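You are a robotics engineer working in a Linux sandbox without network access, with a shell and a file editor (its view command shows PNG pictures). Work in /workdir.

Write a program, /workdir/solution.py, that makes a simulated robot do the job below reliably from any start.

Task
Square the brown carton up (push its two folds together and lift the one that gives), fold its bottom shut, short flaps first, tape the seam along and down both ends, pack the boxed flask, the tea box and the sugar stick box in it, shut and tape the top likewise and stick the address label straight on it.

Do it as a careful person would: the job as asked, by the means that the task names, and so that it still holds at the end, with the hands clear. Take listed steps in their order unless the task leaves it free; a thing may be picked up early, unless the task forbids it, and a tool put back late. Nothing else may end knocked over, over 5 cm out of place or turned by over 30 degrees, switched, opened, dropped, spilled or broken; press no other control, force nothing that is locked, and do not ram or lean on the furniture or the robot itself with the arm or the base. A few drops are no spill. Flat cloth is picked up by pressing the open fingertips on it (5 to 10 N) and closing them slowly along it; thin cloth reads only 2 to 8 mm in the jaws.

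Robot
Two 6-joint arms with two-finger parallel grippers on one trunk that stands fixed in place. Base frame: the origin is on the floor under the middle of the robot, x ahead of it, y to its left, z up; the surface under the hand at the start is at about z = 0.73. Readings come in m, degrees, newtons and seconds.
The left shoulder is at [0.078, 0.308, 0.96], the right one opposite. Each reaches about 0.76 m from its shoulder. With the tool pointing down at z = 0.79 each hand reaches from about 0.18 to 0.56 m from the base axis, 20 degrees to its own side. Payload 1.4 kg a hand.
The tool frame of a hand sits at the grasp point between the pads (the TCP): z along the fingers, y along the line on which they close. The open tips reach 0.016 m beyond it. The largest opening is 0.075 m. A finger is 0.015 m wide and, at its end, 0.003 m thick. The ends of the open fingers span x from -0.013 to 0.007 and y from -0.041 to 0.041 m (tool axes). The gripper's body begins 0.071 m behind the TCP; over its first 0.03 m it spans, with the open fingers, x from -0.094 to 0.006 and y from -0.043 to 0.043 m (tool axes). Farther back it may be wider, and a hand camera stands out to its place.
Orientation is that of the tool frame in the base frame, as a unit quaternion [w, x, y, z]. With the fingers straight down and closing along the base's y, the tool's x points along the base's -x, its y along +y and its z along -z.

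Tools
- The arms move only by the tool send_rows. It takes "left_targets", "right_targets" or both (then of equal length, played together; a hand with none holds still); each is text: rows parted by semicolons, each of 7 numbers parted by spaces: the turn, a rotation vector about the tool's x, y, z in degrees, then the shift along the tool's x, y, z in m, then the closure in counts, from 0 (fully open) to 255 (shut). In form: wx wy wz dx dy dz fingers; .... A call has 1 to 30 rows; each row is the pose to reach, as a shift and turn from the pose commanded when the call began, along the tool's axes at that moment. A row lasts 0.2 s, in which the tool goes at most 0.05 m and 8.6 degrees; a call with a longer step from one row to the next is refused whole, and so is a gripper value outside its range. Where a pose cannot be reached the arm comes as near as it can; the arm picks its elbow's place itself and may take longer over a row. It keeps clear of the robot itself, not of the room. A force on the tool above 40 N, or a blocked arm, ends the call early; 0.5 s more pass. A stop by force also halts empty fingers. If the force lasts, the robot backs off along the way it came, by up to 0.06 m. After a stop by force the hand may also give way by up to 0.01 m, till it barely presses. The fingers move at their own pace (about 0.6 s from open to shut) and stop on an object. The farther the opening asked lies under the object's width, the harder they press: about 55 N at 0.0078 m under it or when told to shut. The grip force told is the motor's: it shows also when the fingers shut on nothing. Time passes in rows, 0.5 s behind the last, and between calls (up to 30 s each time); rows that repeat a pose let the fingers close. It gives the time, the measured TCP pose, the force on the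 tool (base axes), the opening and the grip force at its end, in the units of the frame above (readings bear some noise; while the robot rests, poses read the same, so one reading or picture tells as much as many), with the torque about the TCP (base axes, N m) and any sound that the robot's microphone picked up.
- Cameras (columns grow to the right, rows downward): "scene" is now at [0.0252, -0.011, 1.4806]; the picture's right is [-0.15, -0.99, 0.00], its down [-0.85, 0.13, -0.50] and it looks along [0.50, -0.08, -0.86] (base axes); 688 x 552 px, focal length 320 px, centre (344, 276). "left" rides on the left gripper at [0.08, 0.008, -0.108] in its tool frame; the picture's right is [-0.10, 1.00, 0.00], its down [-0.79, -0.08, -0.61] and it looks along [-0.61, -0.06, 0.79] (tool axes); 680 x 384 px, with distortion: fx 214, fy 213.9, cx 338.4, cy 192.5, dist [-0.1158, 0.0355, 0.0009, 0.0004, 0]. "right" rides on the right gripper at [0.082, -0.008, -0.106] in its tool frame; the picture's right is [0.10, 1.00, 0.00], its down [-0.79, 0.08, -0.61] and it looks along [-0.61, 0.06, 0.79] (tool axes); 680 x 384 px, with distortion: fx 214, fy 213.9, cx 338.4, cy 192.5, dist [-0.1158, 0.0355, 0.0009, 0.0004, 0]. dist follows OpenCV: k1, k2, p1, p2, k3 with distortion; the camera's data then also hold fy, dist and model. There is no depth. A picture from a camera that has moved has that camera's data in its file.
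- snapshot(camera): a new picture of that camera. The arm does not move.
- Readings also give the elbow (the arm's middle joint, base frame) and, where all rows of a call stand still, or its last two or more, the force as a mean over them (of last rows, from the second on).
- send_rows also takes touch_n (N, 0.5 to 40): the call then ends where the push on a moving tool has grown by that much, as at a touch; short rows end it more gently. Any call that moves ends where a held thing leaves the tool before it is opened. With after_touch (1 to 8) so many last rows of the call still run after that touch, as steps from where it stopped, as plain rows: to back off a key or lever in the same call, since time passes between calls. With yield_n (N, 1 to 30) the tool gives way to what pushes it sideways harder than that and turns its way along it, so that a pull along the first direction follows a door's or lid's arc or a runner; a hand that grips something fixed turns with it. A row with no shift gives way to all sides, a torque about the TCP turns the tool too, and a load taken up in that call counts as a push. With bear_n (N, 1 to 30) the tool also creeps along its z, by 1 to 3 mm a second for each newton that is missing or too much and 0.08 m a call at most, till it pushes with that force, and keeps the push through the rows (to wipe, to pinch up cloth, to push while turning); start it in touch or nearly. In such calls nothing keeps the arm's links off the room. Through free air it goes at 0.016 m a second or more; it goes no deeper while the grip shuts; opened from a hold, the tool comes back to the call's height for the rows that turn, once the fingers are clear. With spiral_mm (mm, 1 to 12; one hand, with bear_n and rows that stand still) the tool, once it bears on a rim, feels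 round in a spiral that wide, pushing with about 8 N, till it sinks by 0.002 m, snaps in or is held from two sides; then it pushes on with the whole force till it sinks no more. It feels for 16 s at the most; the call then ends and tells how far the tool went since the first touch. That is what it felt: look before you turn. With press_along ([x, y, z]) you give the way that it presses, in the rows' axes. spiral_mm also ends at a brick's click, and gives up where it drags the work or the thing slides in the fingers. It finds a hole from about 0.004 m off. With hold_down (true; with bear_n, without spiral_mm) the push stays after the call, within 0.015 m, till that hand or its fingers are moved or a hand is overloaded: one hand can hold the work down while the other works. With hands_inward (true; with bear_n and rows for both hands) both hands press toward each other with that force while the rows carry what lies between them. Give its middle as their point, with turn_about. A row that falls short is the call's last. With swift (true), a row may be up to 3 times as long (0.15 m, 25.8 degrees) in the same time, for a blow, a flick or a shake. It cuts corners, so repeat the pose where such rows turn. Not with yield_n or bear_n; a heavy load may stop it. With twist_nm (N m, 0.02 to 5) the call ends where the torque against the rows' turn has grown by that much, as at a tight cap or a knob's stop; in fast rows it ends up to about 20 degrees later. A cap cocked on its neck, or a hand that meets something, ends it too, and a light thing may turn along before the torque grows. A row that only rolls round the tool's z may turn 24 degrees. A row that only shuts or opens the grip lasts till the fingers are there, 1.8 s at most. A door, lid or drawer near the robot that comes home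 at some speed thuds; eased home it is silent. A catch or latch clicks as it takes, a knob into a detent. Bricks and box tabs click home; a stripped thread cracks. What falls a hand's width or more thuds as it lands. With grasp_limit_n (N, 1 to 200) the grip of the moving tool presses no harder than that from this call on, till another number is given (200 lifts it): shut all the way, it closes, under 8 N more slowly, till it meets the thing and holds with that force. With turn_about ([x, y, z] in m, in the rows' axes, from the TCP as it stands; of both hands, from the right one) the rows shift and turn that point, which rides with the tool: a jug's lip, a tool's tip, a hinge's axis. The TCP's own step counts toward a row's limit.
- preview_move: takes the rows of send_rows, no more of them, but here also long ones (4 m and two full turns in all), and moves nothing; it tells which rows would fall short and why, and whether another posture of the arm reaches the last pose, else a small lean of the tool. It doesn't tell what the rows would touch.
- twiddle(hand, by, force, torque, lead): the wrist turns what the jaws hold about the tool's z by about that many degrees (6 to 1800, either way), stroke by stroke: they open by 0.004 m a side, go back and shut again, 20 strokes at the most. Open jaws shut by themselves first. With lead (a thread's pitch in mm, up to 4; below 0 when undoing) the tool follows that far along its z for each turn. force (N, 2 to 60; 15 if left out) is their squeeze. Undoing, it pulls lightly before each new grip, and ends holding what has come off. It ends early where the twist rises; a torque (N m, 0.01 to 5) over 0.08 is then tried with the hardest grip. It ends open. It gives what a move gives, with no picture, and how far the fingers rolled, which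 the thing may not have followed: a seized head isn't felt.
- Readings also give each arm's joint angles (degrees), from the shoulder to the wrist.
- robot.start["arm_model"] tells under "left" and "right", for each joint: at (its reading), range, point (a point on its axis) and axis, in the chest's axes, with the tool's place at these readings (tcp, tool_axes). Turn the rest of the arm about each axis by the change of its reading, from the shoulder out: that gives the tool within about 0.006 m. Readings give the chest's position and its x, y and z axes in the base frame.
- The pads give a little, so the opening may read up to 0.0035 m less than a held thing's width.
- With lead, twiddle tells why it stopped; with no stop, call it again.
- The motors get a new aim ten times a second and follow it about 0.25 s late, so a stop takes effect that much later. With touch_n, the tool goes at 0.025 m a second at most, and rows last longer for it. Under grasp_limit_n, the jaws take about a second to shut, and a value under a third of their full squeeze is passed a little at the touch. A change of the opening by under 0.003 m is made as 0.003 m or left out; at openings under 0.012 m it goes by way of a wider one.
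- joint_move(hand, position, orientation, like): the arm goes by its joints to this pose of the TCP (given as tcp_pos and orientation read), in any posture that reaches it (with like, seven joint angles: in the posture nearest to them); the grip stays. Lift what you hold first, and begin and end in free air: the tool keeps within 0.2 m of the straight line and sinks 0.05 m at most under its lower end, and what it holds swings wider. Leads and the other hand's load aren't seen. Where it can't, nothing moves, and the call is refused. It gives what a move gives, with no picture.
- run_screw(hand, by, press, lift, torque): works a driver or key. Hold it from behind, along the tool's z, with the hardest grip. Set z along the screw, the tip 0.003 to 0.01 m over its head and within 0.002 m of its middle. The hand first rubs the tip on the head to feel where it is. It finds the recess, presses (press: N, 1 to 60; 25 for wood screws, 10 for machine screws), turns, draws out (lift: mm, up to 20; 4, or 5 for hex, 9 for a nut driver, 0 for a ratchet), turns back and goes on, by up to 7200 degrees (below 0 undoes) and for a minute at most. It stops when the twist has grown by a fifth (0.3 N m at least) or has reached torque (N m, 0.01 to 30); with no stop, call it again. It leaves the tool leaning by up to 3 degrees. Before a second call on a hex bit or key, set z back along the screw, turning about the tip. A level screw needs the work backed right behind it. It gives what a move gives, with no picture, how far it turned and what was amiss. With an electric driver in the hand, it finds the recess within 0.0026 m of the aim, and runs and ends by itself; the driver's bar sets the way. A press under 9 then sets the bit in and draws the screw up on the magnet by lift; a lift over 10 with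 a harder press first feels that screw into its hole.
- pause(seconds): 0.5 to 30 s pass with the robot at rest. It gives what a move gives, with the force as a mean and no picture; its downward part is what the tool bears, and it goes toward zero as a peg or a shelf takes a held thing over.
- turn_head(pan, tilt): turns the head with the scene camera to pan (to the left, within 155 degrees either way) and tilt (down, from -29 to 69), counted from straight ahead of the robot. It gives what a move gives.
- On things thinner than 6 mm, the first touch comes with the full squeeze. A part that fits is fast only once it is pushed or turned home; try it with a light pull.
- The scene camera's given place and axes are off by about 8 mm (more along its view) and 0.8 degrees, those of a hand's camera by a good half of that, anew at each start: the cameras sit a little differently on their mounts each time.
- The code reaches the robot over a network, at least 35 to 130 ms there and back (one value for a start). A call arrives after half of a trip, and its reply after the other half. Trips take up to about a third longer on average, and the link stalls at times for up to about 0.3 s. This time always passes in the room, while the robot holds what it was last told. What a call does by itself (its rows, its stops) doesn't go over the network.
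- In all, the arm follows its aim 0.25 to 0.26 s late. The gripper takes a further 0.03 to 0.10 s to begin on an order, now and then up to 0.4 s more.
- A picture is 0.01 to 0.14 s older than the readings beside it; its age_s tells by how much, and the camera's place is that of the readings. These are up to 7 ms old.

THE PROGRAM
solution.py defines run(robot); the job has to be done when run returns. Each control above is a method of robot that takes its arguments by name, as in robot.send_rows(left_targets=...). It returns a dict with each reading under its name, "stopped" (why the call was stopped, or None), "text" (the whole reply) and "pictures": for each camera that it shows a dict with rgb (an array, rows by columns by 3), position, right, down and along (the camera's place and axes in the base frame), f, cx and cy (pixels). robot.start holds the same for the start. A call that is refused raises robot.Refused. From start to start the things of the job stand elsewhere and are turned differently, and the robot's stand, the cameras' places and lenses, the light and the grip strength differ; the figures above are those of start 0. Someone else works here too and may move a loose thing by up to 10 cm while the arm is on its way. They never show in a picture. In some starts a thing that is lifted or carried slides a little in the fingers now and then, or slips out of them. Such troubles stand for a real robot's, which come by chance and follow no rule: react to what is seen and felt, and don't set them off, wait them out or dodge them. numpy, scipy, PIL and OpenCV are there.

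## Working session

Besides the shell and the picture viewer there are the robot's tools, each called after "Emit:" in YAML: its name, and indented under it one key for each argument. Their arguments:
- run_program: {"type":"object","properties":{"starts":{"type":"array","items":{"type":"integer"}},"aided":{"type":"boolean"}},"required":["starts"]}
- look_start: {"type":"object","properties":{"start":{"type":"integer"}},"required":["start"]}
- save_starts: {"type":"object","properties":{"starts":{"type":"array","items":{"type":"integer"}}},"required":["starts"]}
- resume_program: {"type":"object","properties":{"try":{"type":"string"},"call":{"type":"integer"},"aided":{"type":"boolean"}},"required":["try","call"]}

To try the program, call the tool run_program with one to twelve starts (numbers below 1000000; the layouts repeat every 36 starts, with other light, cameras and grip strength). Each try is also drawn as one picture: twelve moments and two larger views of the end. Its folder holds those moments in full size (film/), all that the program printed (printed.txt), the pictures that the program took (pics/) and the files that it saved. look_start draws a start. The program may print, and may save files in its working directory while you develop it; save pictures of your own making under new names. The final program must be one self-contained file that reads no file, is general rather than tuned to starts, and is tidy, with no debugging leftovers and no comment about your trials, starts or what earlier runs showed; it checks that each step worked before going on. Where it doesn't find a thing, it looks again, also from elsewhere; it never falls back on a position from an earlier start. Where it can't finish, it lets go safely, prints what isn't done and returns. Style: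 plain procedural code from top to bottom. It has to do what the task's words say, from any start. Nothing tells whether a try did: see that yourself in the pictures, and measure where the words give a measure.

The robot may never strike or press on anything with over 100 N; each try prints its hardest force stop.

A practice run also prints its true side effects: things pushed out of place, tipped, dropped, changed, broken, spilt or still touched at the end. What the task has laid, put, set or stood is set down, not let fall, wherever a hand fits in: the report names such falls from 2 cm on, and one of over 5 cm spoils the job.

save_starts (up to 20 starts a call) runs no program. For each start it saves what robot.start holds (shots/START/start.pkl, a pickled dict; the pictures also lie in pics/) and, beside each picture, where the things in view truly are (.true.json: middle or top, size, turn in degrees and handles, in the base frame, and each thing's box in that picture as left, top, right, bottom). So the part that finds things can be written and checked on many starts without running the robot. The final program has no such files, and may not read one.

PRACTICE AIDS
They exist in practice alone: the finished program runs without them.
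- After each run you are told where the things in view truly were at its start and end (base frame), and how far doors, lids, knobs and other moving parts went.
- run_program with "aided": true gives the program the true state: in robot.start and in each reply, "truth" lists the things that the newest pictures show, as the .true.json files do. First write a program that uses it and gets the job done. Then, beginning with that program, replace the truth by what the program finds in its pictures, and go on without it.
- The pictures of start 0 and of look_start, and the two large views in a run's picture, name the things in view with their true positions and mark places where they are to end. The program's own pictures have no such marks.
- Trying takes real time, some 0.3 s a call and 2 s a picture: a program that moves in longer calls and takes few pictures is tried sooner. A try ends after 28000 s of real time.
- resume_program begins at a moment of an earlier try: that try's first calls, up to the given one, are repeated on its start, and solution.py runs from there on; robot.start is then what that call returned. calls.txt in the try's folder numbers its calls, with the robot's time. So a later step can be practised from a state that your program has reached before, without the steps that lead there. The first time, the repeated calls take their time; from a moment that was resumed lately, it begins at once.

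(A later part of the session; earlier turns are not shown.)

```bash
cd /workdir/dev; cat kin.py motion2.py dbg2.py base.py flaps.py ex18.py
```

```text
import numpy as np
from scipy.spatial.transform import Rotation as Rot
np.set_printoptions(precision=4, suppress=True, linewidth=160)

SIDE = {"left": 1.0, "right": -1.0}
LIMITS = np.array([[-148, 173], [-88, 118], [2, 175], [-88, 88], [2, 178], [-118, 118]], float)
X, Y, Z = np.eye(3)


def unit(v):
    v = np.asarray(v, float)
    return v / np.linalg.norm(v)


def turn(axis, degrees):
    return Rot.from_rotvec(unit(axis) * np.radians(degrees)).as_matrix()


def frame(z, x=None, y=None):
    z = unit(z)
    if x is None:
        x = np.cross(y, z)
    x = unit(x - z * (np.asarray(x) @ z))
    return np.column_stack([x, np.cross(z, x), z])


def quat_matrix(q):
    return Rot.from_quat([q[1], q[2], q[3], q[0]]).as_matrix()


def matrix_quat(m):
    x, y, z, w = Rot.from_matrix(m).as_quat()
    return [float(w), float(x), float(y), float(z)]


def fk(hand, q):
    """points: shoulder, elbow, wrist pitch, wrist centre, tcp; and the tool axes"""
    s = -SIDE[hand]
    r1 = turn(Z, s * q[0])
    p1 = np.array([0.06, 0.3 * SIDE[hand], 0.96]) + r1 @ [0.02, 0, 0]
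    r2 = r1 @ turn(Y, q[1])
    p2 = p1 + r2 @ [0, 0, 0.264]
    r3 = r2 @ turn(Y, q[2] - 90)
    p3 = p2 + r3 @ [0.245, 0, 0.06]
    r4 = r3 @ turn(Y, q[3] - 90)
    p4 = p3 + r4 @ [0, 0, -0.074]
    r6 = r4 @ turn(X, -s * (q[4] - 90)) @ turn(Z, -s * q[5])
    return [p1, p2, p3, p4, p4 + r6 @ [-0.044, 0, -0.1663]], r6 @ np.diag([-1.0, 1, -1])


def ik(hand, p, R):
    """joint angles (elbow up) and margin to the limits in degrees; negative when out of reach"""
    s = -SIDE[hand]
    w = p - R @ [0.044, 0, 0.1663] - np.array([0.06, 0.3 * SIDE[hand], 0.96])
    yaw = np.degrees(np.arctan2(w[1], w[0]))
    r1 = turn(Z, yaw)
    local = r1.T @ R @ np.diag([-1.0, 1, -1])
    z = -local[:, 2]
    pitch = np.arctan2(-z[2], z[0])
    if pitch < -np.pi / 2:
        pitch += 2 * np.pi
    side = np.degrees(np.arcsin(np.clip(z[1], -1, 1)))
    a = np.hypot(w[0], w[1]) - 0.02 - 0.074 * np.cos(pitch)
    b = w[2] + 0.074 * np.sin(pitch)
    d, l1, l2 = np.hypot(a, b), 0.264, np.hypot(0.245, 0.06)
    c = np.clip((l1 * l1 + d * d - l2 * l2) / (2 * l1 * d), -1, 1)
    e = np.clip((d * d - l1 * l1 - l2 * l2) / (2 * l1 * l2), -1, 1)
    q2 = 90 - np.degrees(np.arctan2(b, a) + np.arccos(c))
    q3 = np.degrees(np.arccos(e) + np.arctan2(0.06, 0.245))
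    q4 = np.degrees(pitch) - q2 - q3 + 90
    rest = (turn(Y, np.degrees(pitch) - 90) @ turn(X, side)).T @ local
    q = np.array([s * yaw, q2, q3, q4, 90 - s * side, -s * np.degrees(np.arctan2(rest[1, 0], rest[0, 0]))])
    margin = min((q - LIMITS[:, 0]).min(), (LIMITS[:, 1] - q).min(), (l1 + l2 - d) * 1000)
    return q, margin


STIFFNESS = np.array([80.0, 80, 80, 10, 10, 10])


def jacobian(hand, q):
    (p1, p2, p3, p4, tcp), R = fk(hand, q)
    s = -SIDE[hand]
    across = turn(Z, s * q[0]) @ Y
    ahead = turn(Z, s * q[0]) @ turn(Y, q[1] + q[2] + q[3] - 180) @ X
    joints = [(np.array([0.06, 0.3 * SIDE[hand], 0.96]), s * Z), (p1, across), (p2, across), (p3, across),
              (p4, -s * ahead), (p4, s * R[:, 2])]
    return np.array([np.r_[np.cross(a, tcp - p), a] for p, a in joints]).T


def leaning(hand, p, R, push, at=None, load=None, twist=0.0):
    """The pose to command so that the soft arm stands at (p, R) while it exerts `push` at the point `at`
    and carries `load` = (weight, point)."""
    q = ik(hand, p, R)[0]
    wrench = np.r_[push, twist + (np.cross(at - p, push) if at is not None else np.zeros(3))]
    if load:
        wrench = wrench + np.r_[load[0] * Z, np.cross(load[1] - p, load[0] * Z)]
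    points, axes = fk(hand, q + np.degrees(jacobian(hand, q).T @ wrench / STIFFNESS))
    return points[-1], axes


def sagged(hand, p, R, wrench, trim):
    """The pose to command so that the soft arm stands at (p, R) while it exerts `wrench` at the TCP."""
    if not wrench.any() and not trim.any():
        return p, R
    q = ik(hand, p, R)[0]
    points, axes = fk(hand, q + trim + np.degrees(jacobian(hand, q).T @ wrench / STIFFNESS))
    return points[-1], axes

STATE = {}
LOG = []
HANDS = ("left", "right")
TRIM = np.array([4.0, 4, 4, 10, 10, 6])


class Trouble(Exception):
    pass


def tool(yaw, pitch, roll=0.0):
    return turn(Z, yaw) @ turn(Y, pitch - 90) @ np.diag([-1.0, 1, -1]) @ turn(Z, roll)


def begin(robot):
    STATE.update(robot=robot, last=robot.start, aim={}, way={}, trim={})
    for hand in HANDS:
        STATE["aim"][hand] = pose(hand)
        STATE["way"][hand] = way(*pose(hand), opening(hand) if opening(hand) > 0.004 else 0)
        STATE["trim"][hand] = np.zeros(6)


def way(p, R, width=None, push=(0, 0, 0), at=None, twist=(0, 0, 0)):
    """A pose of the TCP, the opening, and what the hand exerts there: `push` at the point `at`, and `twist`."""
    p, push = np.array(p, float), np.array(push, float)
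    return p, R, width, np.r_[push, twist + np.cross(np.zeros(3) if at is None else at - p, push)]


def pose(hand):
    last = STATE["last"]
    return np.array(last[hand + "_tcp_pos"]), quat_matrix(last[hand + "_orientation"])


def force(hand):
    return np.array(STATE["last"][hand + "_wrist_force"])


def opening(hand):
    return STATE["last"][hand + "_opening"]


def counts(width):
    return int(round(np.clip(255 * (1 - width / 0.075), 0, 255)))


def rotvec(m):
    return np.degrees(Rot.from_matrix(m).as_rotvec())


def jump(hand, p, R, *rest):
    STATE["last"] = STATE["robot"].joint_move(hand=hand, position=[float(v) for v in p], orientation=matrix_quat(R))
    STATE["aim"][hand] = (np.array(p, float), R)
    STATE["way"][hand] = way(p, R, STATE["way"][hand][2])
    STATE["trim"][hand] = np.zeros(6)


def trim(hand, gain=1.0):
    """Aim further by what the joints lag behind the wanted pose."""
    lag = ik(hand, *STATE["way"][hand][:2])[0] - ik(hand, *pose(hand))[0]
    STATE["trim"][hand] = np.clip(STATE["trim"][hand] + gain * lag, -TRIM, TRIM)


def untrim(*hands):
    for hand in hands:
        STATE["trim"][hand] = np.zeros(6)


def follow(paths, speed=0.2, spin=40.0, **options):
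    """paths: for each hand a list of ways; the lists are played together."""
    rows = {hand: [] for hand in paths}
    now = {hand: STATE["way"][hand] for hand in paths}
    aim = {hand: STATE["aim"][hand] for hand in paths}
    for k in range(max(len(path) for path in paths.values())):
        goal, n = {}, 1
        for hand, path in paths.items():
            p, R, width, wrench = path[min(k, len(path) - 1)]
            goal[hand] = (p, R, now[hand][2] if width is None else width, wrench)
            end = sagged(hand, p, R, wrench, STATE["trim"][hand])
            far = np.linalg.norm(end[0] - aim[hand][0]) / (0.2 * speed)
            wide = np.linalg.norm(rotvec(aim[hand][1].T @ end[1])) / (0.2 * spin)
            n = max(n, int(np.ceil(max(far, wide) - 1e-6)))
        for hand in paths:
            (p0, R0), (p, R, width, wrench) = aim[hand], goal[hand]
            p1, R1 = aim[hand] = sagged(hand, p, R, wrench, STATE["trim"][hand])
            w = Rot.from_matrix(R0.T @ R1).as_rotvec()
            for i in range(1, n + 1):
                rows[hand].append((p0 + (p1 - p0) * i / n, R0 @ Rot.from_rotvec(w * i / n).as_matrix(), counts(width)))
        now = goal
    total = len(rows[next(iter(rows))])
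    for hand in rows:
        worst = min((ik(hand, p, R)[1], i) for i, (p, R, _) in enumerate(rows[hand]))
        if worst[0] < 0:
            print("REACH", hand, worst, total, rows[hand][worst[1]][0], ik(hand, *rows[hand][worst[1]][:2])[0])
    size = int(np.ceil(total / np.ceil(total / 30)))
    for first in range(0, total, size):
        texts = {}
        for hand in rows:
            p0, R0 = STATE["aim"][hand]
            texts[hand + "_targets"] = "; ".join(
                "%.3f %.3f %.3f %.5f %.5f %.5f %d" % (*rotvec(R0.T @ R), *(R0.T @ (p - p0)), grip)
                for p, R, grip in rows[hand][first:first + size])
        reply = STATE["last"] = STATE["robot"].send_rows(**texts, **options)
        for hand in rows:
            STATE["aim"][hand] = pose(hand) if reply["stopped"] else rows[hand][first:first + size][-1][:2]
            STATE["way"][hand] = way(*pose(hand), now[hand][2]) if reply["stopped"] else now[hand]
        LOG.append(({k: v for k, v in reply.items() if k not in ("pictures", "truth", "text")}, dict(STATE["aim"])))
        if reply["stopped"]:
            print("STOP", reply["stopped"])
            return reply["stopped"]
    return None


def move(hand, *path, **options):
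    return follow({hand: list(path)}, **options)


def set_grip(hand, width, **options):
    p, R, _, wrench = STATE["way"][hand]
    return move(hand, (p, R, width, wrench), **options)
MOCK = globals().get("MOCK", False)

def rep(tag, hands=HANDS):
    s = "%s t=%.1f" % (tag, STATE["last"]["time_s"])
    for h in hands:
        p, R = pose(h); pa, Ra = STATE["way"][h][:2]
        s += " | %s p=%s e=%s r=%s F=%s o=%.4f" % (h[0], p.round(3).tolist(), ((p - pa) * 1000).round().astype(int).tolist(), rotvec(R @ Ra.T).round(1).tolist(), force(h).round().astype(int).tolist(), opening(h))
    print(s.replace(", ", ","))


TRUTH = {}
SHOTS = []


def truth(camera="scene", show=True):
    r = STATE["robot"].snapshot(camera=camera)
    seen = {t["name"].replace("brown carton ", ""): t for t in r.get("truth", [])}
    TRUTH.update(seen)
    SHOTS.append((camera, {k: v for k, v in STATE["last"].items() if k not in ("pictures", "truth", "text")}, seen))
    if show:
        s = "  ".join("%s=%d" % ("".join(w[0] for w in n.split()[:2]) if "back" not in n else "k" + n.split()[1][0], t["now"]) for n, t in sorted(seen.items()) if "now" in t)
        c = seen.get("brown carton")
        s = " ".join(w for w in s.split() if not w.endswith("=0") and w[:2] not in ("kw", "rw")) if "lw" in s else s
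        print("   T:", s, (c["centre"], c["yaw"], c["tilt"]) if c else "")
    return r["pictures"][camera]


def run(robot):
    begin(robot)
    for t in robot.start.get("truth", []):
        TRUTH[t["name"].replace("brown carton ", "")] = t
    try:
        main(robot)
    finally:
        dump()


def park():
    for hand in HANDS:
        s = SIDE[hand]
        jump(hand, [0.2, 0.58 * s, 1.02], tool(60 * s, 75))


def dump():
    import pickle
    pickle.dump((LOG, SHOTS), open("log.pkl", "wb"))


def offset(hand):
    """joint lag: commanded minus measured"""
    return ik(hand, *STATE["aim"][hand])[0] - ik(hand, *pose(hand))[0]


def with_lag(hand, p, R, lag):
    points, axes = fk(hand, ik(hand, p, R)[0] + lag)
    return points[-1], axes



def heading(degrees):
    return np.array([np.cos(np.radians(degrees)), np.sin(np.radians(degrees)), 0.0])


def cos(degrees):
    return np.cos(np.radians(degrees))


def sin(degrees):
    return np.sin(np.radians(degrees))


def box_frame():
    """standing carton from the truth: middle, yaw of the long walls' normal"""
    truth(show=False); truth(show=False)
    c = TRUTH["brown carton"]
    return np.array(c["centre"]) + 0.087 * heading(c["yaw"] + 90), c["yaw"] + 90


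def at_box(hand, box, s, n, h, toe, lean, spin=0, width=0.0, finger=0, push=(0, 0, 0), x=0.003, twist=0.0):
    """fingertip at s toward the hand's own end, n toward the far wall, h over the rim; finger: +1 or -1 on the tool's y"""
    c, yaw, rim = box
    side = SIDE[hand]
    axes = np.column_stack([side * heading(yaw + 90), heading(yaw), Z])
    R = turn(heading(yaw + 90), -lean) @ turn(heading(yaw), -side * toe) @ tool(yaw + spin, 90)
    tip = np.array([*c[:2], rim]) + axes @ [s, n, h]
    spot = np.array([x, finger * (width / 2 + 0.002), 0.016])
    return way(tip - R @ spot, R, width, axes @ push, tip, -twist * heading(yaw + 90))


def long_flaps(box):
    L = lambda *a, **k: at_box("left", box, *a, **k)
    R = lambda *a, **k: at_box("right", box, *a, **k)
    jump("left", *L(0.11, 0.09, 0.11, 50, 28, -90))
    jump("right", *R(-0.058, -0.02, 0.12, 38, 15, -90, x=-0.013))
    move("right", R(-0.058, -0.03, 0.07, 38, 6, -90, x=-0.013), R(-0.058, -0.036, 0.04, 38, 3, -90, x=-0.013), speed=0.06, grasp_limit_n=200)
    move("right", R(-0.058, -0.036, -0.016, 38, 3, -90, push=(0, 0, -5), x=-0.013), speed=0.05)
    def rolled(phi, down=3, twist=0.45, back=0):
        return L(0.085, 0.085 - 0.055 * sin(phi) + 0.002 * cos(phi), 0.055 * cos(phi) + 0.002 * sin(phi), 50, phi, -90, push=(0, -back, -down), twist=twist)
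    move("left", L(0.1, 0.085, 0.1, 50, 25, -90, 0.06), L(0.085, 0.085, 0.055, 50, 15, -90, 0.06), speed=0.06)
    move("left", L(0.085, 0.08, 0.055, 50, 15, -90), grasp_limit_n=45)
    move("left", rolled(20), rolled(35), rolled(45), rolled(55), speed=0.05, spin=20); truth()
    move("right", R(-0.04, -0.036, 0.06, 38, 6, -90, x=-0.013), R(0.03, -0.025, 0.12, 38, 15, -90, x=-0.013), speed=0.08)
    def near(phi, f=6.5, out=0.004):
        return R(-0.02, -0.085 + 0.066 * sin(phi) - out * cos(phi), 0.066 * cos(phi) + out * sin(phi), 15, np.interp(phi, [0, 10, 65, 90], [72, 70, 22, 15]), push=(0, f * cos(phi), -f * sin(phi)), x=-0.003)
    move("left", rolled(33, 3, 0.15), speed=0.05, spin=20)
    move("right", R(0.1, -0.12, 0.14, 20, 35, -45), R(0.03, -0.13, 0.12, 15, 65), near(0, 0, 0.035), near(0, 0), speed=0.15)
    for phi, back in ((10, 5), (20, 4.8), (32, 4), (45, 2.7), (58, 1.3), (72, 0), (84, 0)):
        follow({"right": [near(phi)], "left": [rolled(33, 3, 0.15, back)]}, speed=0.06); rep("%d" % phi); truth()
        trim("left", 0.7); trim("right", 0.7)
    untrim("left")
    follow({"right": [near(90, 12)], "left": [rolled(33, 3, 0.15)]}, speed=0.06); rep("90"); truth()
    if TRUTH["front bottom flap"]["now"] < 75 and not MOCK:
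        return
    move("left", rolled(50, 1), rolled(68, 1), speed=0.05, spin=20); rep("68", ["left"]); truth()
    def far(phi, lean, width, f=7):
        return L(0.085, 0.085 - 0.06 * sin(phi) + 0.004 * cos(phi), 0.06 * cos(phi) + 0.004 * sin(phi), 50, lean, -90, width, 1, (0, -f * cos(phi), -f * sin(phi)))
    move("left", far(66, 62, 0.02, 5), speed=0.05); rep("open", ["left"]); truth()
    move("left", far(60, 45, 0.035), far(60, 20, 0.06), speed=0.05, spin=30); rep("back", ["left"]); truth()
    move("left", far(72, 10, 0.075), L(0.085, 0, 0.004, 50, 0, -90, 0.075, 0, (0, 0, -18)), speed=0.05); rep("90", ["left"]); truth()
    untrim("right")
    move("right", R(0.05, -0.06, 0.12, 12, 30), speed=0.08); rep("free"); truth()


def main(robot):
    c, yaw = box_frame(); print(c, yaw)
    long_flaps((c, yaw, 0.917))
```

Emit:
resume_program:
  try: "039_start22"
  call: 102
  aided: true

```text
start 22: the program ran to its end; ended at 172 s after 29 calls; force stops 0; side effects: wp carton back bottom is still touched; wp carton front bottom is still touched; picture: runs/048_start22/film.png
truly, at the start (base frame, m): brown carton middle [0.445, -0.163, 0.732], turned -85.0 degrees; boxed flask middle [0.38, 0.192, 0.757], turned -95.0 degrees; brown carton inside top [0.401, -0.167, 0.818], turned -85.0 degrees; tea box middle [0.498, 0.166, 0.751], turned -114.0 degrees; sugar stick box middle [0.627, 0.003, 0.747], turned 144.0 degrees; address label middle [0.614, 0.207, 0.805], turned -104.0 degrees; brown carton left bottom flap middle [0.353, -0.136, 0.739], turned to 0.0 degrees (shut 90.0, open 0.0); brown carton front bottom flap middle [0.352, -0.171, 0.732], turned to 0.0 degrees (shut 90.0, open 0.0); brown carton left wall middle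 [0.442, -0.128, 0.739], turned to 2.0 degrees (shut 90.0, open 0.0); brown carton back bottom flap middle [0.366, -0.34, 0.742], turned to 0.0 degrees (shut 90.0, open 0.0); brown carton left top flap middle [0.532, -0.12, 0.739], turned to 0.0 degrees (shut 90.0, open 0.0); brown carton back wall middle [0.459, -0.332, 0.742], turned to 178.0 degrees (shut 90.0, open 0.0); brown carton front top flap middle [0.539, -0.155, 0.732], turned to 0.0 degrees (shut 90.0, open 0.0); brown carton back top flap middle [0.553, -0.324, 0.742], turned to 0.0 degrees (shut 90.0, open 0.0)
truly, at the end (base frame, m): brown carton middle [0.4, -0.098, 0.864], turned -85.0 degrees; boxed flask middle [0.392, 0.387, 0.757], turned 174.0 degrees; tea box middle [0.491, 0.168, 0.751], turned -120.0 degrees; sugar stick box middle [0.491, 0.302, 0.747], turned 177.0 degrees; address label middle [0.608, 0.232, 0.805], turned -118.0 degrees; brown carton front bottom flap middle [0.423, -0.096, 0.951], turned to 34.4 degrees (shut 90.0, open 0.0); brown carton left bottom flap middle [0.478, -0.013, 0.915], turned to 86.3 degrees (shut 90.0, open 0.0); brown carton back bottom flap middle [0.544, -0.086, 0.95], turned to 40.7 degrees (shut 90.0, open 0.0); brown carton left wall middle [0.475, 0.03, 0.866], turned to 89.6 degrees (shut 90.0, open 0.0); brown carton right bottom flap middle [0.493, -0.169, 0.914], turned to 86.9 degrees (shut 90.0, open 0.0); brown carton back wall middle [0.573, -0.083, 0.867], turned to 90.4 degrees (shut 90.0, open 0.0); brown carton front top flap middle [0.389, -0.099, 0.772], turned to -16.2 degrees (shut 90.0, open 0.0); brown carton right wall middle [0.498, -0.212, 0.865], turned to 89.6 degrees (shut 90.0, open 0.0); brown carton left top flap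 middle [0.476, 0.031, 0.776], turned to 0.0 degrees (shut 90.0, open 0.0); brown carton back top flap middle [0.571, -0.083, 0.773], turned to 3.8 degrees (shut 90.0, open 0.0); brown carton right top flap middle [0.499, -0.212, 0.775], turned to -0.0 degrees (shut 90.0, open 0.0)
truly, parts that move: brown carton left bottom flap turns from 90 (shut) to 0 (open) degrees: 0 at the start, 0 to 110.2 on the way, 86.3 at the end; brown carton front bottom flap turns from 90 (shut) to 0 (open) degrees: 0 at the start, -7 to 34.4 on the way, 34.4 at the end; brown carton left wall turns from 90 (shut) to 0 (open) degrees: 2 at the start, 2 to 89.6 on the way, 89.6 at the end; brown carton back bottom flap turns from 90 (shut) to 0 (open) degrees: 0 at the start, -1.4 to 54.7 on the way, 40.7 at the end; brown carton left top flap turns from 90 (shut) to 0 (open) degrees: 0 at the start, 0 to 0 on the way, 0 at the end; brown carton back wall turns from 90 (shut) to 0 (open) degrees: 178 at the start, 90.4 to 178 on the way, 90.4 at the end; brown carton front top flap turns from 90 (shut) to 0 (open) degrees: 0 at the start, -16.2 to 1.1 on the way, -16.2 at the end; brown carton back top flap turns from 90 (shut) to 0 (open) degrees: 0 at the start, 0 to 3.8 on the way, 3.8 at the end
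[ 0.435  -0.1105  0.866 ] 1.0
   T: kb=54 kt=1 fb=-6 ft=-2 lb=110 lw=88 rb=102 ([0.351, -0.111, 0.866], -91.0, 87)
10 t=163.0 | l p=[0.479,-0.017,0.972] e=[-4,-3,-2] r=[-0.2,1.0,-0.1] F=[2,1,2] o=0.0028 | r p=[0.345,-0.101,0.988] e=[3,-5,3] r=[0.3,-1.2,-1.5] F=[-6,-1,0] o=0.0000
   T: kb=37 kt=1 fb=10 lb=84 lw=88 rb=87 ([0.352, -0.112, 0.867], -91.0, 90)
20 t=164.2 | l p=[0.483,-0.014,0.972] e=[0,0,-2] r=[-0.4,0.4,0.4] F=[4,-1,2] o=0.0028 | r p=[0.35,-0.097,0.977] e=[-4,-1,-8] r=[-1.1,1.7,0.8] F=[-9,-2,-2] o=0.0000
   T: kb=37 kt=2 fb=11 lb=84 lw=88 rb=87 ([0.357, -0.11, 0.867], -90.0, 90)
32 t=165.4 | l p=[0.489,-0.009,0.973] e=[6,5,-1] r=[0.2,-0.5,1.5] F=[5,0,0] o=0.0028 | r p=[0.355,-0.099,0.966] e=[-12,-4,-17] r=[-2.0,3.1,0.9] F=[-8,-1,0] o=0.0000
   T: kb=38 kt=2 fb=9 lb=84 lw=88 rb=88 ([0.366, -0.106, 0.868], -89.0, 90)
45 t=166.5 | l p=[0.496,-0.006,0.976] e=[13,8,1] r=[1.3,-1.7,2.7] F=[6,1,0] o=0.0028 | r p=[0.366,-0.1,0.963] e=[-15,-4,-13] r=[-2.2,4.1,0.7] F=[-9,-2,-2] o=0.0000
   T: kb=40 kt=2 fb=8 lb=84 lw=88 rb=88 ([0.377, -0.104, 0.87], -88.0, 90)
58 t=167.6 | l p=[0.499,-0.002,0.975] e=[16,12,0] r=[1.1,-2.0,3.5] F=[4,2,0] o=0.0028 | r p=[0.379,-0.096,0.963] e=[-15,-1,-4] r=[-1.0,2.9,0.6] F=[-12,-2,0] o=0.0000
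   T: kb=40 kt=1 fb=18 lb=85 lw=88 rb=87 ([0.382, -0.103, 0.87], -87.0, 90)
72 t=168.7 | l p=[0.501,-0.0,0.975] e=[18,14,0] r=[1.1,-2.3,3.4] F=[7,1,0] o=0.0031 | r p=[0.387,-0.094,0.961] e=[-16,1,7] r=[0.6,2.7,0.7] F=[-8,-1,8] o=0.0000
   T: kb=40 kt=1 fb=26 ft=-2 lb=85 lw=89 rb=87 ([0.385, -0.103, 0.869], -86.0, 90)
84 t=170.1 | l p=[0.5,-0.001,0.975] e=[17,13,0] r=[1.3,-2.6,3.2] F=[13,1,-1] o=0.0031 | r p=[0.385,-0.094,0.949] e=[-22,1,7] r=[0.5,3.9,1.2] F=[-15,-2,11] o=0.0000
   T: kb=41 kt=1 fb=34 ft=-2 lb=86 lw=89 rb=87 ([0.385, -0.103, 0.869], -86.0, 90)
90 t=171.7 | l p=[0.511,0.01,0.969] e=[28,25,-6] r=[1.9,-3.1,6.5] F=[8,2,1] o=0.0031 | r p=[0.398,-0.089,0.942] e=[-11,6,7] r=[1.2,2.2,0.8] F=[-13,1,18] o=0.0000
   T: kb=40 kt=3 fb=34 ft=-16 lb=86 lw=89 rb=86 ([0.4, -0.099, 0.864], -85.0, 89)
```

View /workdir/runs/048_start22/film.png

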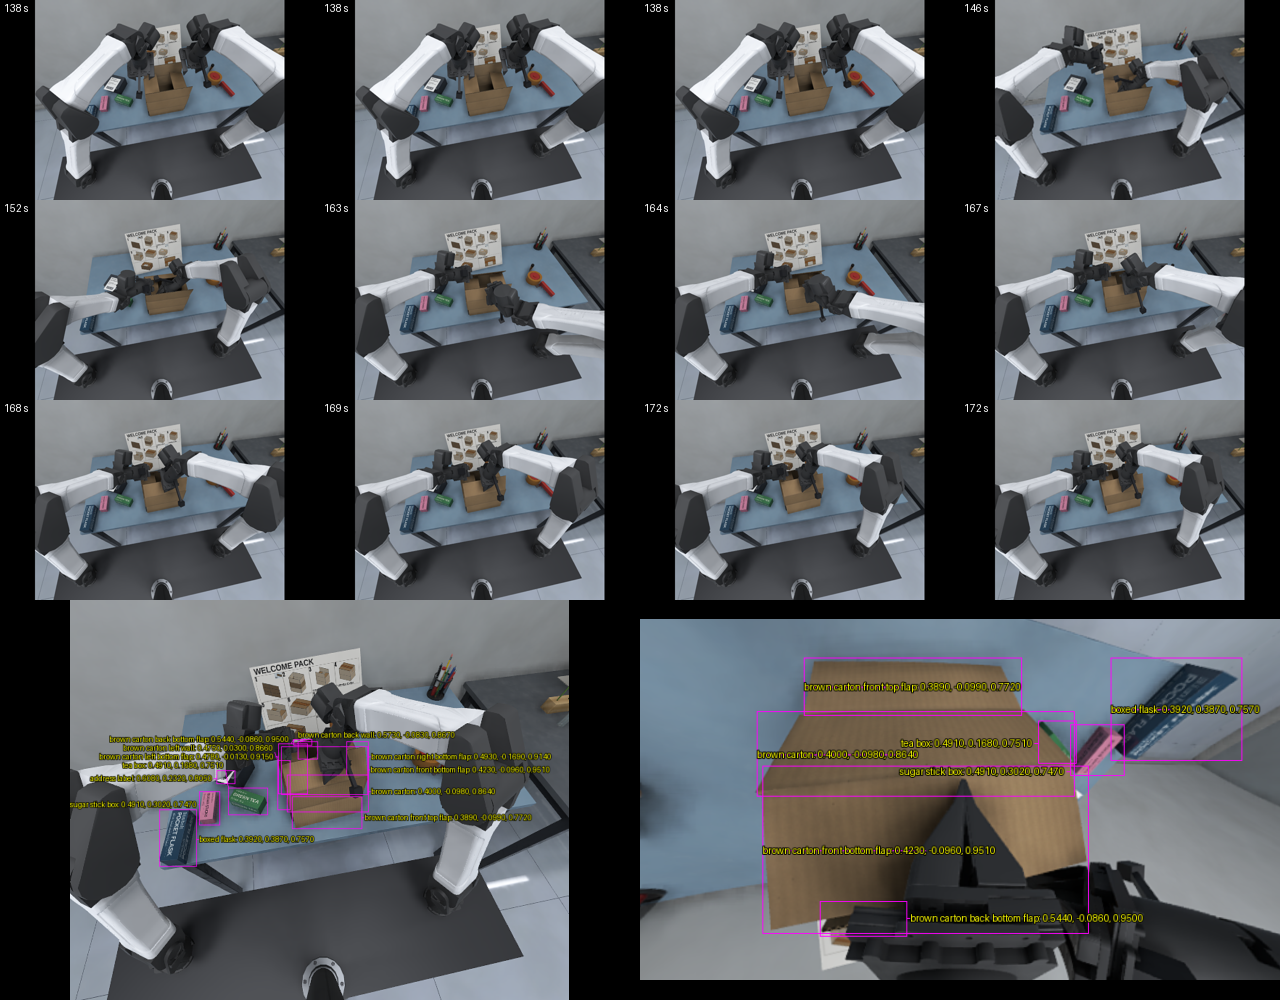

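```bash
cd /workdir; ls runs/048_start22/pics runs/048_start22/film; cat dev/steps4.py dev/steps5.py dev/steps3.py dev/steps2.py dev/steps.py dev/gun.py
```

```text
runs/048_start22/film:
00_138s.png
01_138s.png
02_138s.png
03_146s.png
04_152s.png
05_163s.png
06_164s.png
07_167s.png
08_168s.png
09_169s.png
10_172s.png
11_172s.png

runs/048_start22/pics:
131_scene.json
131_scene.png
132_scene.json
132_scene.png
133_scene.json
133_scene.png
142_scene.json
142_scene.png
148_scene.json
148_scene.png
150_scene.json
150_scene.png
152_scene.json
152_scene.png
154_scene.json
154_scene.png
156_scene.json
156_scene.png
158_scene.json
158_scene.png
160_scene.json
160_scene.png
162_scene.json
162_scene.png


def short_flaps(c, yaw, goal, goal_yaw, rim, lean=20, shift=-0.02):
    """c: middle; yaw: heading of the long walls' normal"""
    def at(hand, c, yaw, out, up, width, push=(0, 0), toe=0, inner=False):
        s = SIDE[hand]
        u, t = heading(yaw), s * heading(yaw + 90)
        R = turn(u, s * toe) @ tool(yaw, 90 - lean)
        tip = np.array([*c[:2], rim + up]) + (0.1218 + out) * t + shift * u
        spot = np.array([0, -s * 0.041 if inner else 0, 0.016])
        return leaning(hand, tip - R @ spot, R, push[0] * t + push[1] * Z, tip) + (counts(width),)
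    def both(*ways, **options):
        return follow({h: [way(h) for way in ways] for h in HANDS}, **options)
    for h in HANDS:
        jump(h, *at(h, c, yaw, 0, 0.115, 0.06)[:2])
    both(lambda h: at(h, c, yaw, 0, 0.11, 0.06), lambda h: at(h, c, yaw, 0, 0.06, 0.06), speed=0.08)
    both(lambda h: at(h, c, yaw, 0, 0.06, 0), grasp_limit_n=15)
    both(lambda h: at(h, goal, goal_yaw, 0, 0.062, 0, (5, 0.3)), speed=0.05); rep("pull"); truth()
    c, yaw = goal, goal_yaw
    both(lambda h: at(h, c, yaw, 0, 0.062, 0), lambda h: at(h, c, yaw, 0, 0.062, 0.04), lambda h: at(h, c, yaw, 0, 0.105, 0.04), speed=0.08); truth()
    def arc(phi, r, f=3):
        return lambda h: at(h, c, yaw, 0.004 * cos(phi) - r * sin(phi), r * cos(phi) + 0.004 * sin(phi), 0.075, (-f * cos(phi), -f * sin(phi)), inner=True)
    both(lambda h: at(h, c, yaw, 0.02, 0.105, 0.075, inner=True), lambda h: at(h, c, yaw, 0.02, 0.068, 0.075, inner=True), speed=0.1)
    both(*[arc(phi, 0.068) for phi in (0, 15, 30)], speed=0.05); rep("30"); truth()
    both(arc(45, 0.068), arc(60, 0.063), arc(75, 0.056), arc(90, 0.052), speed=0.05); rep("90"); truth()
    both(arc(115, 0.054), speed=0.05); rep("115"); truth()
    both(lambda h: at(h, c, yaw, -0.004, -0.022, 0, (0, -3)), grasp_limit_n=25); rep("pinch"); truth()
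    both(lambda h: at(h, c, yaw, -0.004, -0.022, 0.06), lambda h: at(h, c, yaw, -0.004, -0.022, 0.06), lambda h: at(h, c, yaw, 0, 0.11, 0.06), speed=0.06); truth()


def reaching(hand, tip, R0, spot=(0, 0, 0), least=0, margin=7, toward=None):
    """R0 leaned away from the shoulder just as far as the arm needs it"""
    out = tip - [0.06, 0.3 * SIDE[hand], 0] if toward is None else toward
    best = None
    for lean in range(least, 75):
        R = turn(np.cross(out, Z), lean) @ R0
        p = tip - R @ np.asarray(spot, float)
        m = ik(hand, p, R)[1]
        if m >= margin:
            return p, R
        if best is None or m > best[0]:
            best = (m, p, R)
    return best[1:]


def steer(c, yaw, goal, goal_yaw, rim):
    """left hand takes the far long flap and moves the carton"""
    def at(c, yaw, up, width, lean=None):
        tip = np.array([*c[:2], rim + up]) + 0.0868 * heading(yaw) + 0.06 * heading(yaw + 90)
        if lean is None:
            return reaching("left", tip, tool(yaw - 90, 90), toward=heading(yaw - 90), least=45) + (counts(width),)
        return tip, tool(yaw - 90, 90 - lean), counts(width)
    jump("left", *at(c, yaw, 0.125, 0.06)[:2])
    low = at(c, yaw, 0.06, 0.06)
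    lean = np.degrees(np.arccos(-low[1][2, 2])); print("lean", lean)
    move("left", at(c, yaw, 0.115, 0.06), low, speed=0.08)
    move("left", at(c, yaw, 0.06, 0, lean), grasp_limit_n=30)
    move("left", *[at(c[:2] + (goal - c[:2]) * f, yaw + (goal_yaw - yaw) * f, 0.062, 0, lean) for f in (0.25, 0.5, 0.75, 1)], speed=0.06, spin=20); rep("steered", ["left"])
    move("left", at(goal, goal_yaw, 0.06, 0.06, lean), at(goal, goal_yaw, 0.06, 0.06, lean), at(goal, goal_yaw, 0.06, 0.06, lean), at(goal, goal_yaw, 0.125, 0.06), speed=0.08); truth()


def long_flaps(c, yaw, rim, toe=25):
    def at(hand, out, up, push=(0, 0)):
        s = SIDE[hand]
        n = s * heading(yaw)
        tip = np.array([*c[:2], rim + up]) + (0.085 + out) * n
        if hand == "left":
            R = turn(heading(yaw - 90), -toe) @ tool(yaw - 90, 38)
        else:
            R = tool(yaw, 55)
        return leaning(hand, tip - R @ [0, 0, 0.016], R, push[0] * n + push[1] * Z, tip) + (255,)
    def both(*ways, **options):
        return follow({h: [way(h) for way in ways] for h in HANDS}, **options)
    def arc(phi, r, f=3.5):
        return lambda h: at(h, 0.008 * cos(phi) - r * sin(phi), r * cos(phi) + 0.008 * sin(phi), (-f * cos(phi), -f * sin(phi)))
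    for h in HANDS:
        jump(h, *at(h, 0.05, 0.125)[:2])
    both(lambda h: at(h, 0.04, 0.062), lambda h: at(h, 0.015, 0.062), speed=0.08, grasp_limit_n=200); truth()
    both(*[arc(phi, 0.062) for phi in (0, 15, 30)], speed=0.05); rep("30"); truth()
    both(arc(45, 0.062), arc(60, 0.062, 4), speed=0.05); rep("60"); truth()
    both(arc(75, 0.062, 5), arc(90, 0.062, 6), speed=0.05); rep("90"); truth()
    both(arc(90, 0.062, 10), speed=0.05); rep("90"); truth()
    both(arc(60, 0.062, 0), arc(30, 0.062, 0), lambda h: at(h, 0.02, 0.11), speed=0.08); truth()


def stand(start, yaw, goal, goal_yaw, far=0.189, grip=15):
    """pinch the upper near flap of the lying carton and stand it up; start, goal: middle of the walls"""
    foot0 = np.array([*start[:2], 0.73]) + (far - 0.052) * heading(yaw)
    foot1 = np.array([*goal[:2], 0.73]) - 0.087 * heading(goal_yaw)
    def at(k, pitch, flap, part, rise=0.0, back=0.0, width=0.0):
        a = yaw + (goal_yaw - yaw) * part
        hinge = far * (sin(k) * Z - cos(k) * X) + 0.173 * (cos(k) * Z + sin(k) * X)
        p = foot0 + (foot1 - foot0) * part + rise * Z + turn(Z, a) @ (hinge + (0.07 + back) * (sin(flap) * Z - cos(flap) * X))
        return leaning("right", p, tool(a, pitch, -90), (0.5 * Z if k > 0 else 0 * Z)) + (counts(width),)
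    jump("right", *at(0, 22, 0, 0, 0.13, 0.05)[:2])
    move("right", at(0, 22, 0, 0, 0, 0.05, 0.06), at(0, 22, 0, 0, 0, 0, 0.06), speed=0.1)
    move("right", at(0, 22, 0, 0), grasp_limit_n=grip)
    move("right", at(22, 22, 22, 0, 0.004), at(40, 40, 40, 0.4, 0.012), at(55, 55, 55, 0.8, 0.012), at(68, 68, 68, 1, 0.008), speed=0.12, spin=30)
    move("right", *[at(k, 70, 70, 1, -0.002) for k in (70, 78)], speed=0.06, spin=25); truth()
    move("right", at(78, 70, 72, 1, 0, 0, 0.02), at(78, 70, 72, 1, 0, 0, 0.02), at(84, 68, 84, 1, 0, 0, 0.03), at(90, 66, 92, 1, 0, 0, 0.04), at(90, 66, 86, 1, 0, 0, 0.075),
         at(90, 56, 88, 1, 0, 0.05, 0.075), speed=0.06); truth()


def box_frame():
    """standing carton from the truth: middle, yaw of the long walls' normal"""
    truth(show=False); truth(show=False)
    c = TRUTH["brown carton"]
    m = (np.array(TRUTH["left wall"]["centre"]) + TRUTH["right wall"]["centre"]) / 2
    return m, c["yaw"] + 90


FACES = {"back": ([-0.013, 0, 0.016], [0.707, 0, 0.707]), "front": ([0.007, 0, 0.016], [0, 0, 1]),
         "plus": ([-0.003, 0.003, 0.016], [0, -0.37, 0.93]), "minus": ([-0.003, -0.003, 0.016], [0, 0.37, 0.93])}


def fold(hand, hinge, out, axes, face, top, press=6, watch=(), first=True):
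    corner, side = FACES[face]
    def at(phi, f, clear=0.0):
        R = axes(phi)
        d = R @ side
        flap = sin(phi) * out - cos(phi) * Z
        if d @ (cos(phi) * out + sin(phi) * Z) < 0:
            d = flap
        edge = hinge - 0.083 * flap + 0.003 * (cos(phi) * out + sin(phi) * Z)
        tip = edge + np.interp(phi, [45, 80], [0.03, 0.014]) * d + clear * Z
        lean = np.interp(phi, [0, 60, 90, 125], [15, 15, 0, -15])
        return leaning(hand, tip - R @ corner, R, -f * (cos(lean) * Z + sin(lean) * out), tip) + (255,)
    if first:
        jump(hand, *at(0, 0, 0.04)[:2])
    move(hand, at(0, 0, 0.04), at(0, 0), speed=0.05, grasp_limit_n=200)
    last = 0
    for stop in tuple(watch) + (top,):
        move(hand, *[at(phi, press) for phi in np.linspace(last, stop, int((stop - last) / 12) + 2)], speed=0.05); rep(str(stop), [hand]); truth()
        last = stop
    move(hand, *([at(90, 0, 0.01)] if top > 90 else []), at(75, 0, 0.03), at(40, 0, 0.06), speed=0.08); truth()


def cos(degrees):
    return np.cos(np.radians(degrees))


def sin(degrees):
    return np.sin(np.radians(degrees))


def square2(top=145):
    c = TRUTH["brown carton"]
    u = turn(Z, c["yaw"] + 90) @ X; v = np.cross(Z, u)
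    fl = np.array(c["centre"]) + 0.12 * v; fl[2] = 0.73
    fr = fl - 0.41 * v
    RL = turn(u, -47) @ turn(v, -20) @ frame(-Z, x=-u)
    pl = fl + 0.018 * v - RL @ [0, 0, 0.016]
    spot = np.array([0, 0.007, 0.006])
    def axes(lean):
        return turn(u, -lean) @ turn(v, -np.interp(lean, [20, 40], [8, 22])) @ frame(-Z, x=-u)
    def right(length, tilt, lean, push):
        C = A + length * (-cos(tilt) * v + sin(tilt) * Z)
        return leaning("right", C - axes(lean) @ spot, axes(lean), push, C)
    def along(tilt):
        return cos(tilt) * v - sin(tilt) * Z
    RR = axes(-15)
    pr = fr - 0.02 * v - RR @ [0, 0, 0.016]
    jump("left", pl + 0.1 * Z, RL); jump("right", pr + 0.1 * Z, RR)
    follow({"left": [(pl + 0.02 * Z, RL, 255)], "right": [(pr + 0.02 * Z, RR, 255)]}, grasp_limit_n=200)
    follow({"left": [(pl - 0.006 * Z, RL)], "right": [(pr - 0.004 * Z, RR)]}, speed=0.03); rep("touch")
    pl[2] = pose("left")[0][2]; pr[2] = pose("right")[0][2]
    follow({"left": [leaning("left", pl - 0.018 * v, RL, -4 * v - 4 * Z)], "right": [leaning("right", pr + 0.02 * v, RR, 6 * v - 1 * Z)]}, speed=0.04); rep("push")
    pl = pose("left")[0]; p, R = pose("right")
    A = p + R @ spot + 0.41 * v
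    follow({"left": [leaning("left", pl, RL, -4 * v - 4 * Z)], "right": [right(0.41, t, 1.2 * t - 15, 6 * along(t) + 0.4 * Z) for t in (5, 10, 15, 20, 25, 30)]}, speed=0.1); rep("tilt", ["right"]); truth()
    for f in (12, 16, 19, 22, 25, 28, 31):
        follow({"left": [leaning("left", pl, RL, -0.3 * f * v - (3 + 0.2 * f) * Z)] * 4, "right": [right(0.41, 30, 21, f * along(30) + 0.4 * Z)] * 4}, speed=0.08)
        p, R = pose("right")
        span = np.linalg.norm(p + R @ spot - A)
        print("f", f, round(span, 3), force("right").round())
        if span < 0.39:
            break
    def arc(a):
        x, z = 0.237 + 0.167 * cos(a), 0.167 * sin(a)
        tilt = np.degrees(np.arctan2(z, x))
        return right(np.hypot(x, z), tilt, np.interp(a, [70, 105, 125], [15, 33, 40]), 3 * along(np.interp(a, [90, 120], [tilt, 85])))
    for a in (75, 90, 105):
        follow({"left": [leaning("left", pl, RL, -2 * v - 3 * Z)], "right": [arc(a)]}, speed=0.06); truth()
    move("left", (pl + 0.06 * v + 0.03 * Z, RL), (pl + 0.2 * v + 0.15 * Z, RL)); truth()
    for a in range(115, top + 1, 10):
        move("right", arc(a), speed=0.06); truth()
    move("right", *[arc(a) for a in range(top, 80, -10)], speed=0.06); truth()
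    p, R = pose("right")
    move("right", (p - 0.05 * v + 0.04 * Z, R), speed=0.06); truth()


def carton_frame():
    truth(show=False)
    c = TRUTH["brown carton"]
    return np.array(c["centre"]), c["yaw"]


def tumble(start, yaw, goal, goal_yaw, long_half, high_half, toe=45, p0=22):
    """start, goal: centre over the table; long_half: half extent away from the robot at the start"""
    def at(hand, k, gap, rise, f):
        s = SIDE[hand]
        a = yaw + (goal_yaw - yaw) * k / 90
        v = heading(a + 90)
        R = turn(Z, a) @ turn(Y, p0 + k - 90) @ turn(X, -s * toe) @ np.diag([-1.0, 1, -1])
        c = np.array([*(np.array(start[:2]) + (np.array(goal[:2]) - start[:2]) * k / 90), 0.73 + long_half * sin(k) + high_half * cos(k) + rise])
        tip = c + s * (0.1235 + gap) * v
        return leaning(hand, tip - 0.016 * R[:, 2], R, -s * f * v + (0.4 * Z if rise > 0 else 0 * Z), tip) + (255,)
    for hand in HANDS:
        p, R, _ = at(hand, 0, 0.04, 0, 0)
        jump(hand, p + 0.1 * Z, R)
    follow({h: [at(h, 0, 0.04, 0, 0), at(h, 0, 0.01, 0, 0)] for h in HANDS}, speed=0.12)
    follow({h: [at(h, 0, 0, 0, 6)] for h in HANDS}, speed=0.05); rep("squeeze"); truth()
    follow({h: [at(h, k, 0, 0.015, 6) for k in (0, 15, 30, 45)] for h in HANDS}, speed=0.08, spin=25); truth()
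    follow({h: [at(h, k, 0, 0.015, 6) for k in (60, 75, 90)] + [at(h, 90, 0, -0.004, 6)] for h in HANDS}, speed=0.08, spin=25); rep("down"); truth()
    follow({h: [at(h, 90, 0.0, 0, 0), at(h, 90, 0.04, 0, 0)] for h in HANDS}, speed=0.08); truth()

def heading(degrees):
    return np.array([np.cos(np.radians(degrees)), np.sin(np.radians(degrees)), 0.0])


def shift_item(name, x, y, yaw):
    t = TRUTH[name]
    c = np.array(t["centre"]); length, width, height = t["size"]
    c[2] = 0.73 + max(0.022, height - 0.02)
    goal = np.array([x, y, c[2]])
    best = max((min(ik("left", c, tool(a, 90 - b))[1], ik("left", c + 0.08 * Z, tool(a, 90 - b))[1], ik("left", goal + 0.08 * Z, tool(yaw, 90 - b))[1], 15) - 0.1 * abs(b - 10), a, b)
               for a in (t["yaw"], t["yaw"] + 180) for b in range(-10, 50, 5))
    R, Rg = tool(best[1], 90 - best[2]), tool(yaw, 90 - best[2])
    jump("left", c + 0.08 * Z, R)
    move("left", (c + 0.04 * Z, R, counts(width + 0.02)), (c, R), speed=0.1)
    move("left", (c, R, 255), grasp_limit_n=12)
    rep("grip " + name, ["left"])
    move("left", (c + 0.075 * Z, R), (goal + 0.075 * Z, Rg)); rep("carry", ["left"])
    move("left", (goal - 0.002 * Z, Rg), speed=0.08)
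    move("left", (goal, Rg, counts(width + 0.02)))
    move("left", (goal + 0.08 * Z, Rg))


def drag(x, y, yaw):
    c = TRUTH["brown carton"]
    a = c["yaw"] + 90
    p = np.array(c["centre"]) - 0.04 * heading(a + 90); p[2] = 0.744 + 0.015
    g = np.array([x, y, p[2]]) - 0.04 * heading(yaw + 90)
    R, Rg = tool(a, 75), tool(yaw, 75)
    jump("right", p + 0.06 * Z, R)
    move("right", (p + 0.01 * Z, R, 0), leaning("right", p, R, -5 * Z), speed=0.08); rep("press", ["right"])
    d = unit(g - p)
    move("right", leaning("right", g, Rg, -5 * Z + 2.5 * d), speed=0.08, spin=20); rep("dragged", ["right"])
    move("right", (pose("right")[0] + 0.08 * Z, Rg))


def square(top=118):
    c = TRUTH["brown carton"]
    u = turn(Z, c["yaw"] + 90) @ X; v = np.cross(Z, u)
    fl = np.array(c["centre"]) + 0.12 * v; fl[2] = 0.73
    fr = fl - 0.41 * v
    down = turn(v, -20) @ frame(-Z, x=-u)
    RL = turn(u, -47) @ down; RR = turn(u, 45) @ down
    tipl = np.array([0, 0, 0.016]); tipr = np.array([0, -0.039, 0.016])
    pl = fl + 0.018 * v - RL @ tipl
    pr = fr - 0.02 * v - RR @ tipr
    jump("left", pl + 0.1 * Z, RL); jump("right", pr + 0.1 * Z, RR)
    follow({"left": [(pl + 0.02 * Z, RL, 255)], "right": [(pr + 0.02 * Z, RR, 0)]}, grasp_limit_n=200)
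    follow({"left": [(pl - 0.006 * Z, RL)], "right": [(pr - 0.006 * Z, RR)]}, speed=0.03); rep("touch"); print(pl, pr)
    pl[2] = pose("left")[0][2]; pr[2] = pose("right")[0][2]
    follow({"left": [leaning("left", pl - 0.018 * v, RL, -4 * v - 2 * Z)], "right": [leaning("right", pr + 0.02 * v, RR, 4 * v - 1 * Z)]}, speed=0.04); rep("push"); truth()
    pl = pose("left")[0]; pr = pose("right")[0]
    def fold(a):
        return 0.17 * ((1 - np.cos(np.radians(a))) * v + np.sin(np.radians(a)) * Z)
    lift = 0.41 * ((1 - np.cos(np.radians(15))) * v + np.sin(np.radians(15)) * Z)
    d = unit(0.41 * v - lift)
    for f in (4, 7, 10, 13):
        follow({"left": [leaning("left", pl, RL, -f * v - 2 * Z)], "right": [leaning("right", pr + lift, RR, f * d + 0.7 * Z)]}, speed=0.06); rep("f %d" % f); truth()
    for a in (55, 75, 90, 105, top):
        d = unit(0.41 * v - fold(a))
        follow({"left": [leaning("left", pl, RL, -3 * v - 2 * Z)], "right": [leaning("right", pr + fold(a), RR, 3.5 * d)]}, speed=0.06); rep("arc %d" % a); truth()
    p = pose("right")[0]
    move("right", (p - 0.06 * v + 0.01 * Z, RR), (p - 0.16 * v + 0.04 * Z, RR), speed=0.06); truth()
    move("left", (pl + 0.04 * v + 0.02 * Z, RL), (pl + 0.1 * v + 0.12 * Z, RL)); truth()



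ROLLER = np.array([0.1415, -0.0505, 0.0])
GRASP = np.array([-0.05, -0.018, -0.003])


def gun_axes(t, alpha):
    """gun upright, travelling along t, handle leaning by alpha toward t"""
    u = -np.cos(np.radians(alpha)) * Z - np.sin(np.radians(alpha)) * t
    w = np.cross(Z, t)
    return np.column_stack([u, np.cross(w, u), w])


def look(hand, eye, target, up=None):
    best = None
    along = unit(np.asarray(target) - np.asarray(eye))
    local = frame([-0.61, -0.06 * SIDE[hand], 0.79], y=[-0.1 * SIDE[hand], 1, 0])
    for roll in range(0, 360, 10):
        R = frame(along, x=[0.01, 0.02, -1]) @ turn(Z, roll) @ local.T
        p = np.asarray(eye) - R @ [0.08, 0.008 * SIDE[hand], -0.107]
        m = min(ik(hand, p, R)[1], 15) + 100 * p[2]
        if ik(hand, p, R)[1] > 0 and (best is None or m > best[0]):
            best = (m, p, R)
    jump(hand, best[1], best[2])




def look2(hand, eye, target, local=(-0.85, 0, 0.5)):
    best = None
    along = unit(np.asarray(target) - np.asarray(eye))
    local = frame(local, y=[0, 1, 0])
    for roll in range(0, 360, 10):
        R = frame(along, x=[0.01, 0.02, -1]) @ turn(Z, roll) @ local.T
        p = np.asarray(eye) - R @ [0.08, 0.008 * SIDE[hand], -0.107]
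        m = min(ik(hand, p, R)[1], 15) + 100 * p[1]
        if ik(hand, p, R)[1] > 0 and (best is None or m > best[0]):
            best = (m, p, R)
    jump(hand, best[1], best[2])
```

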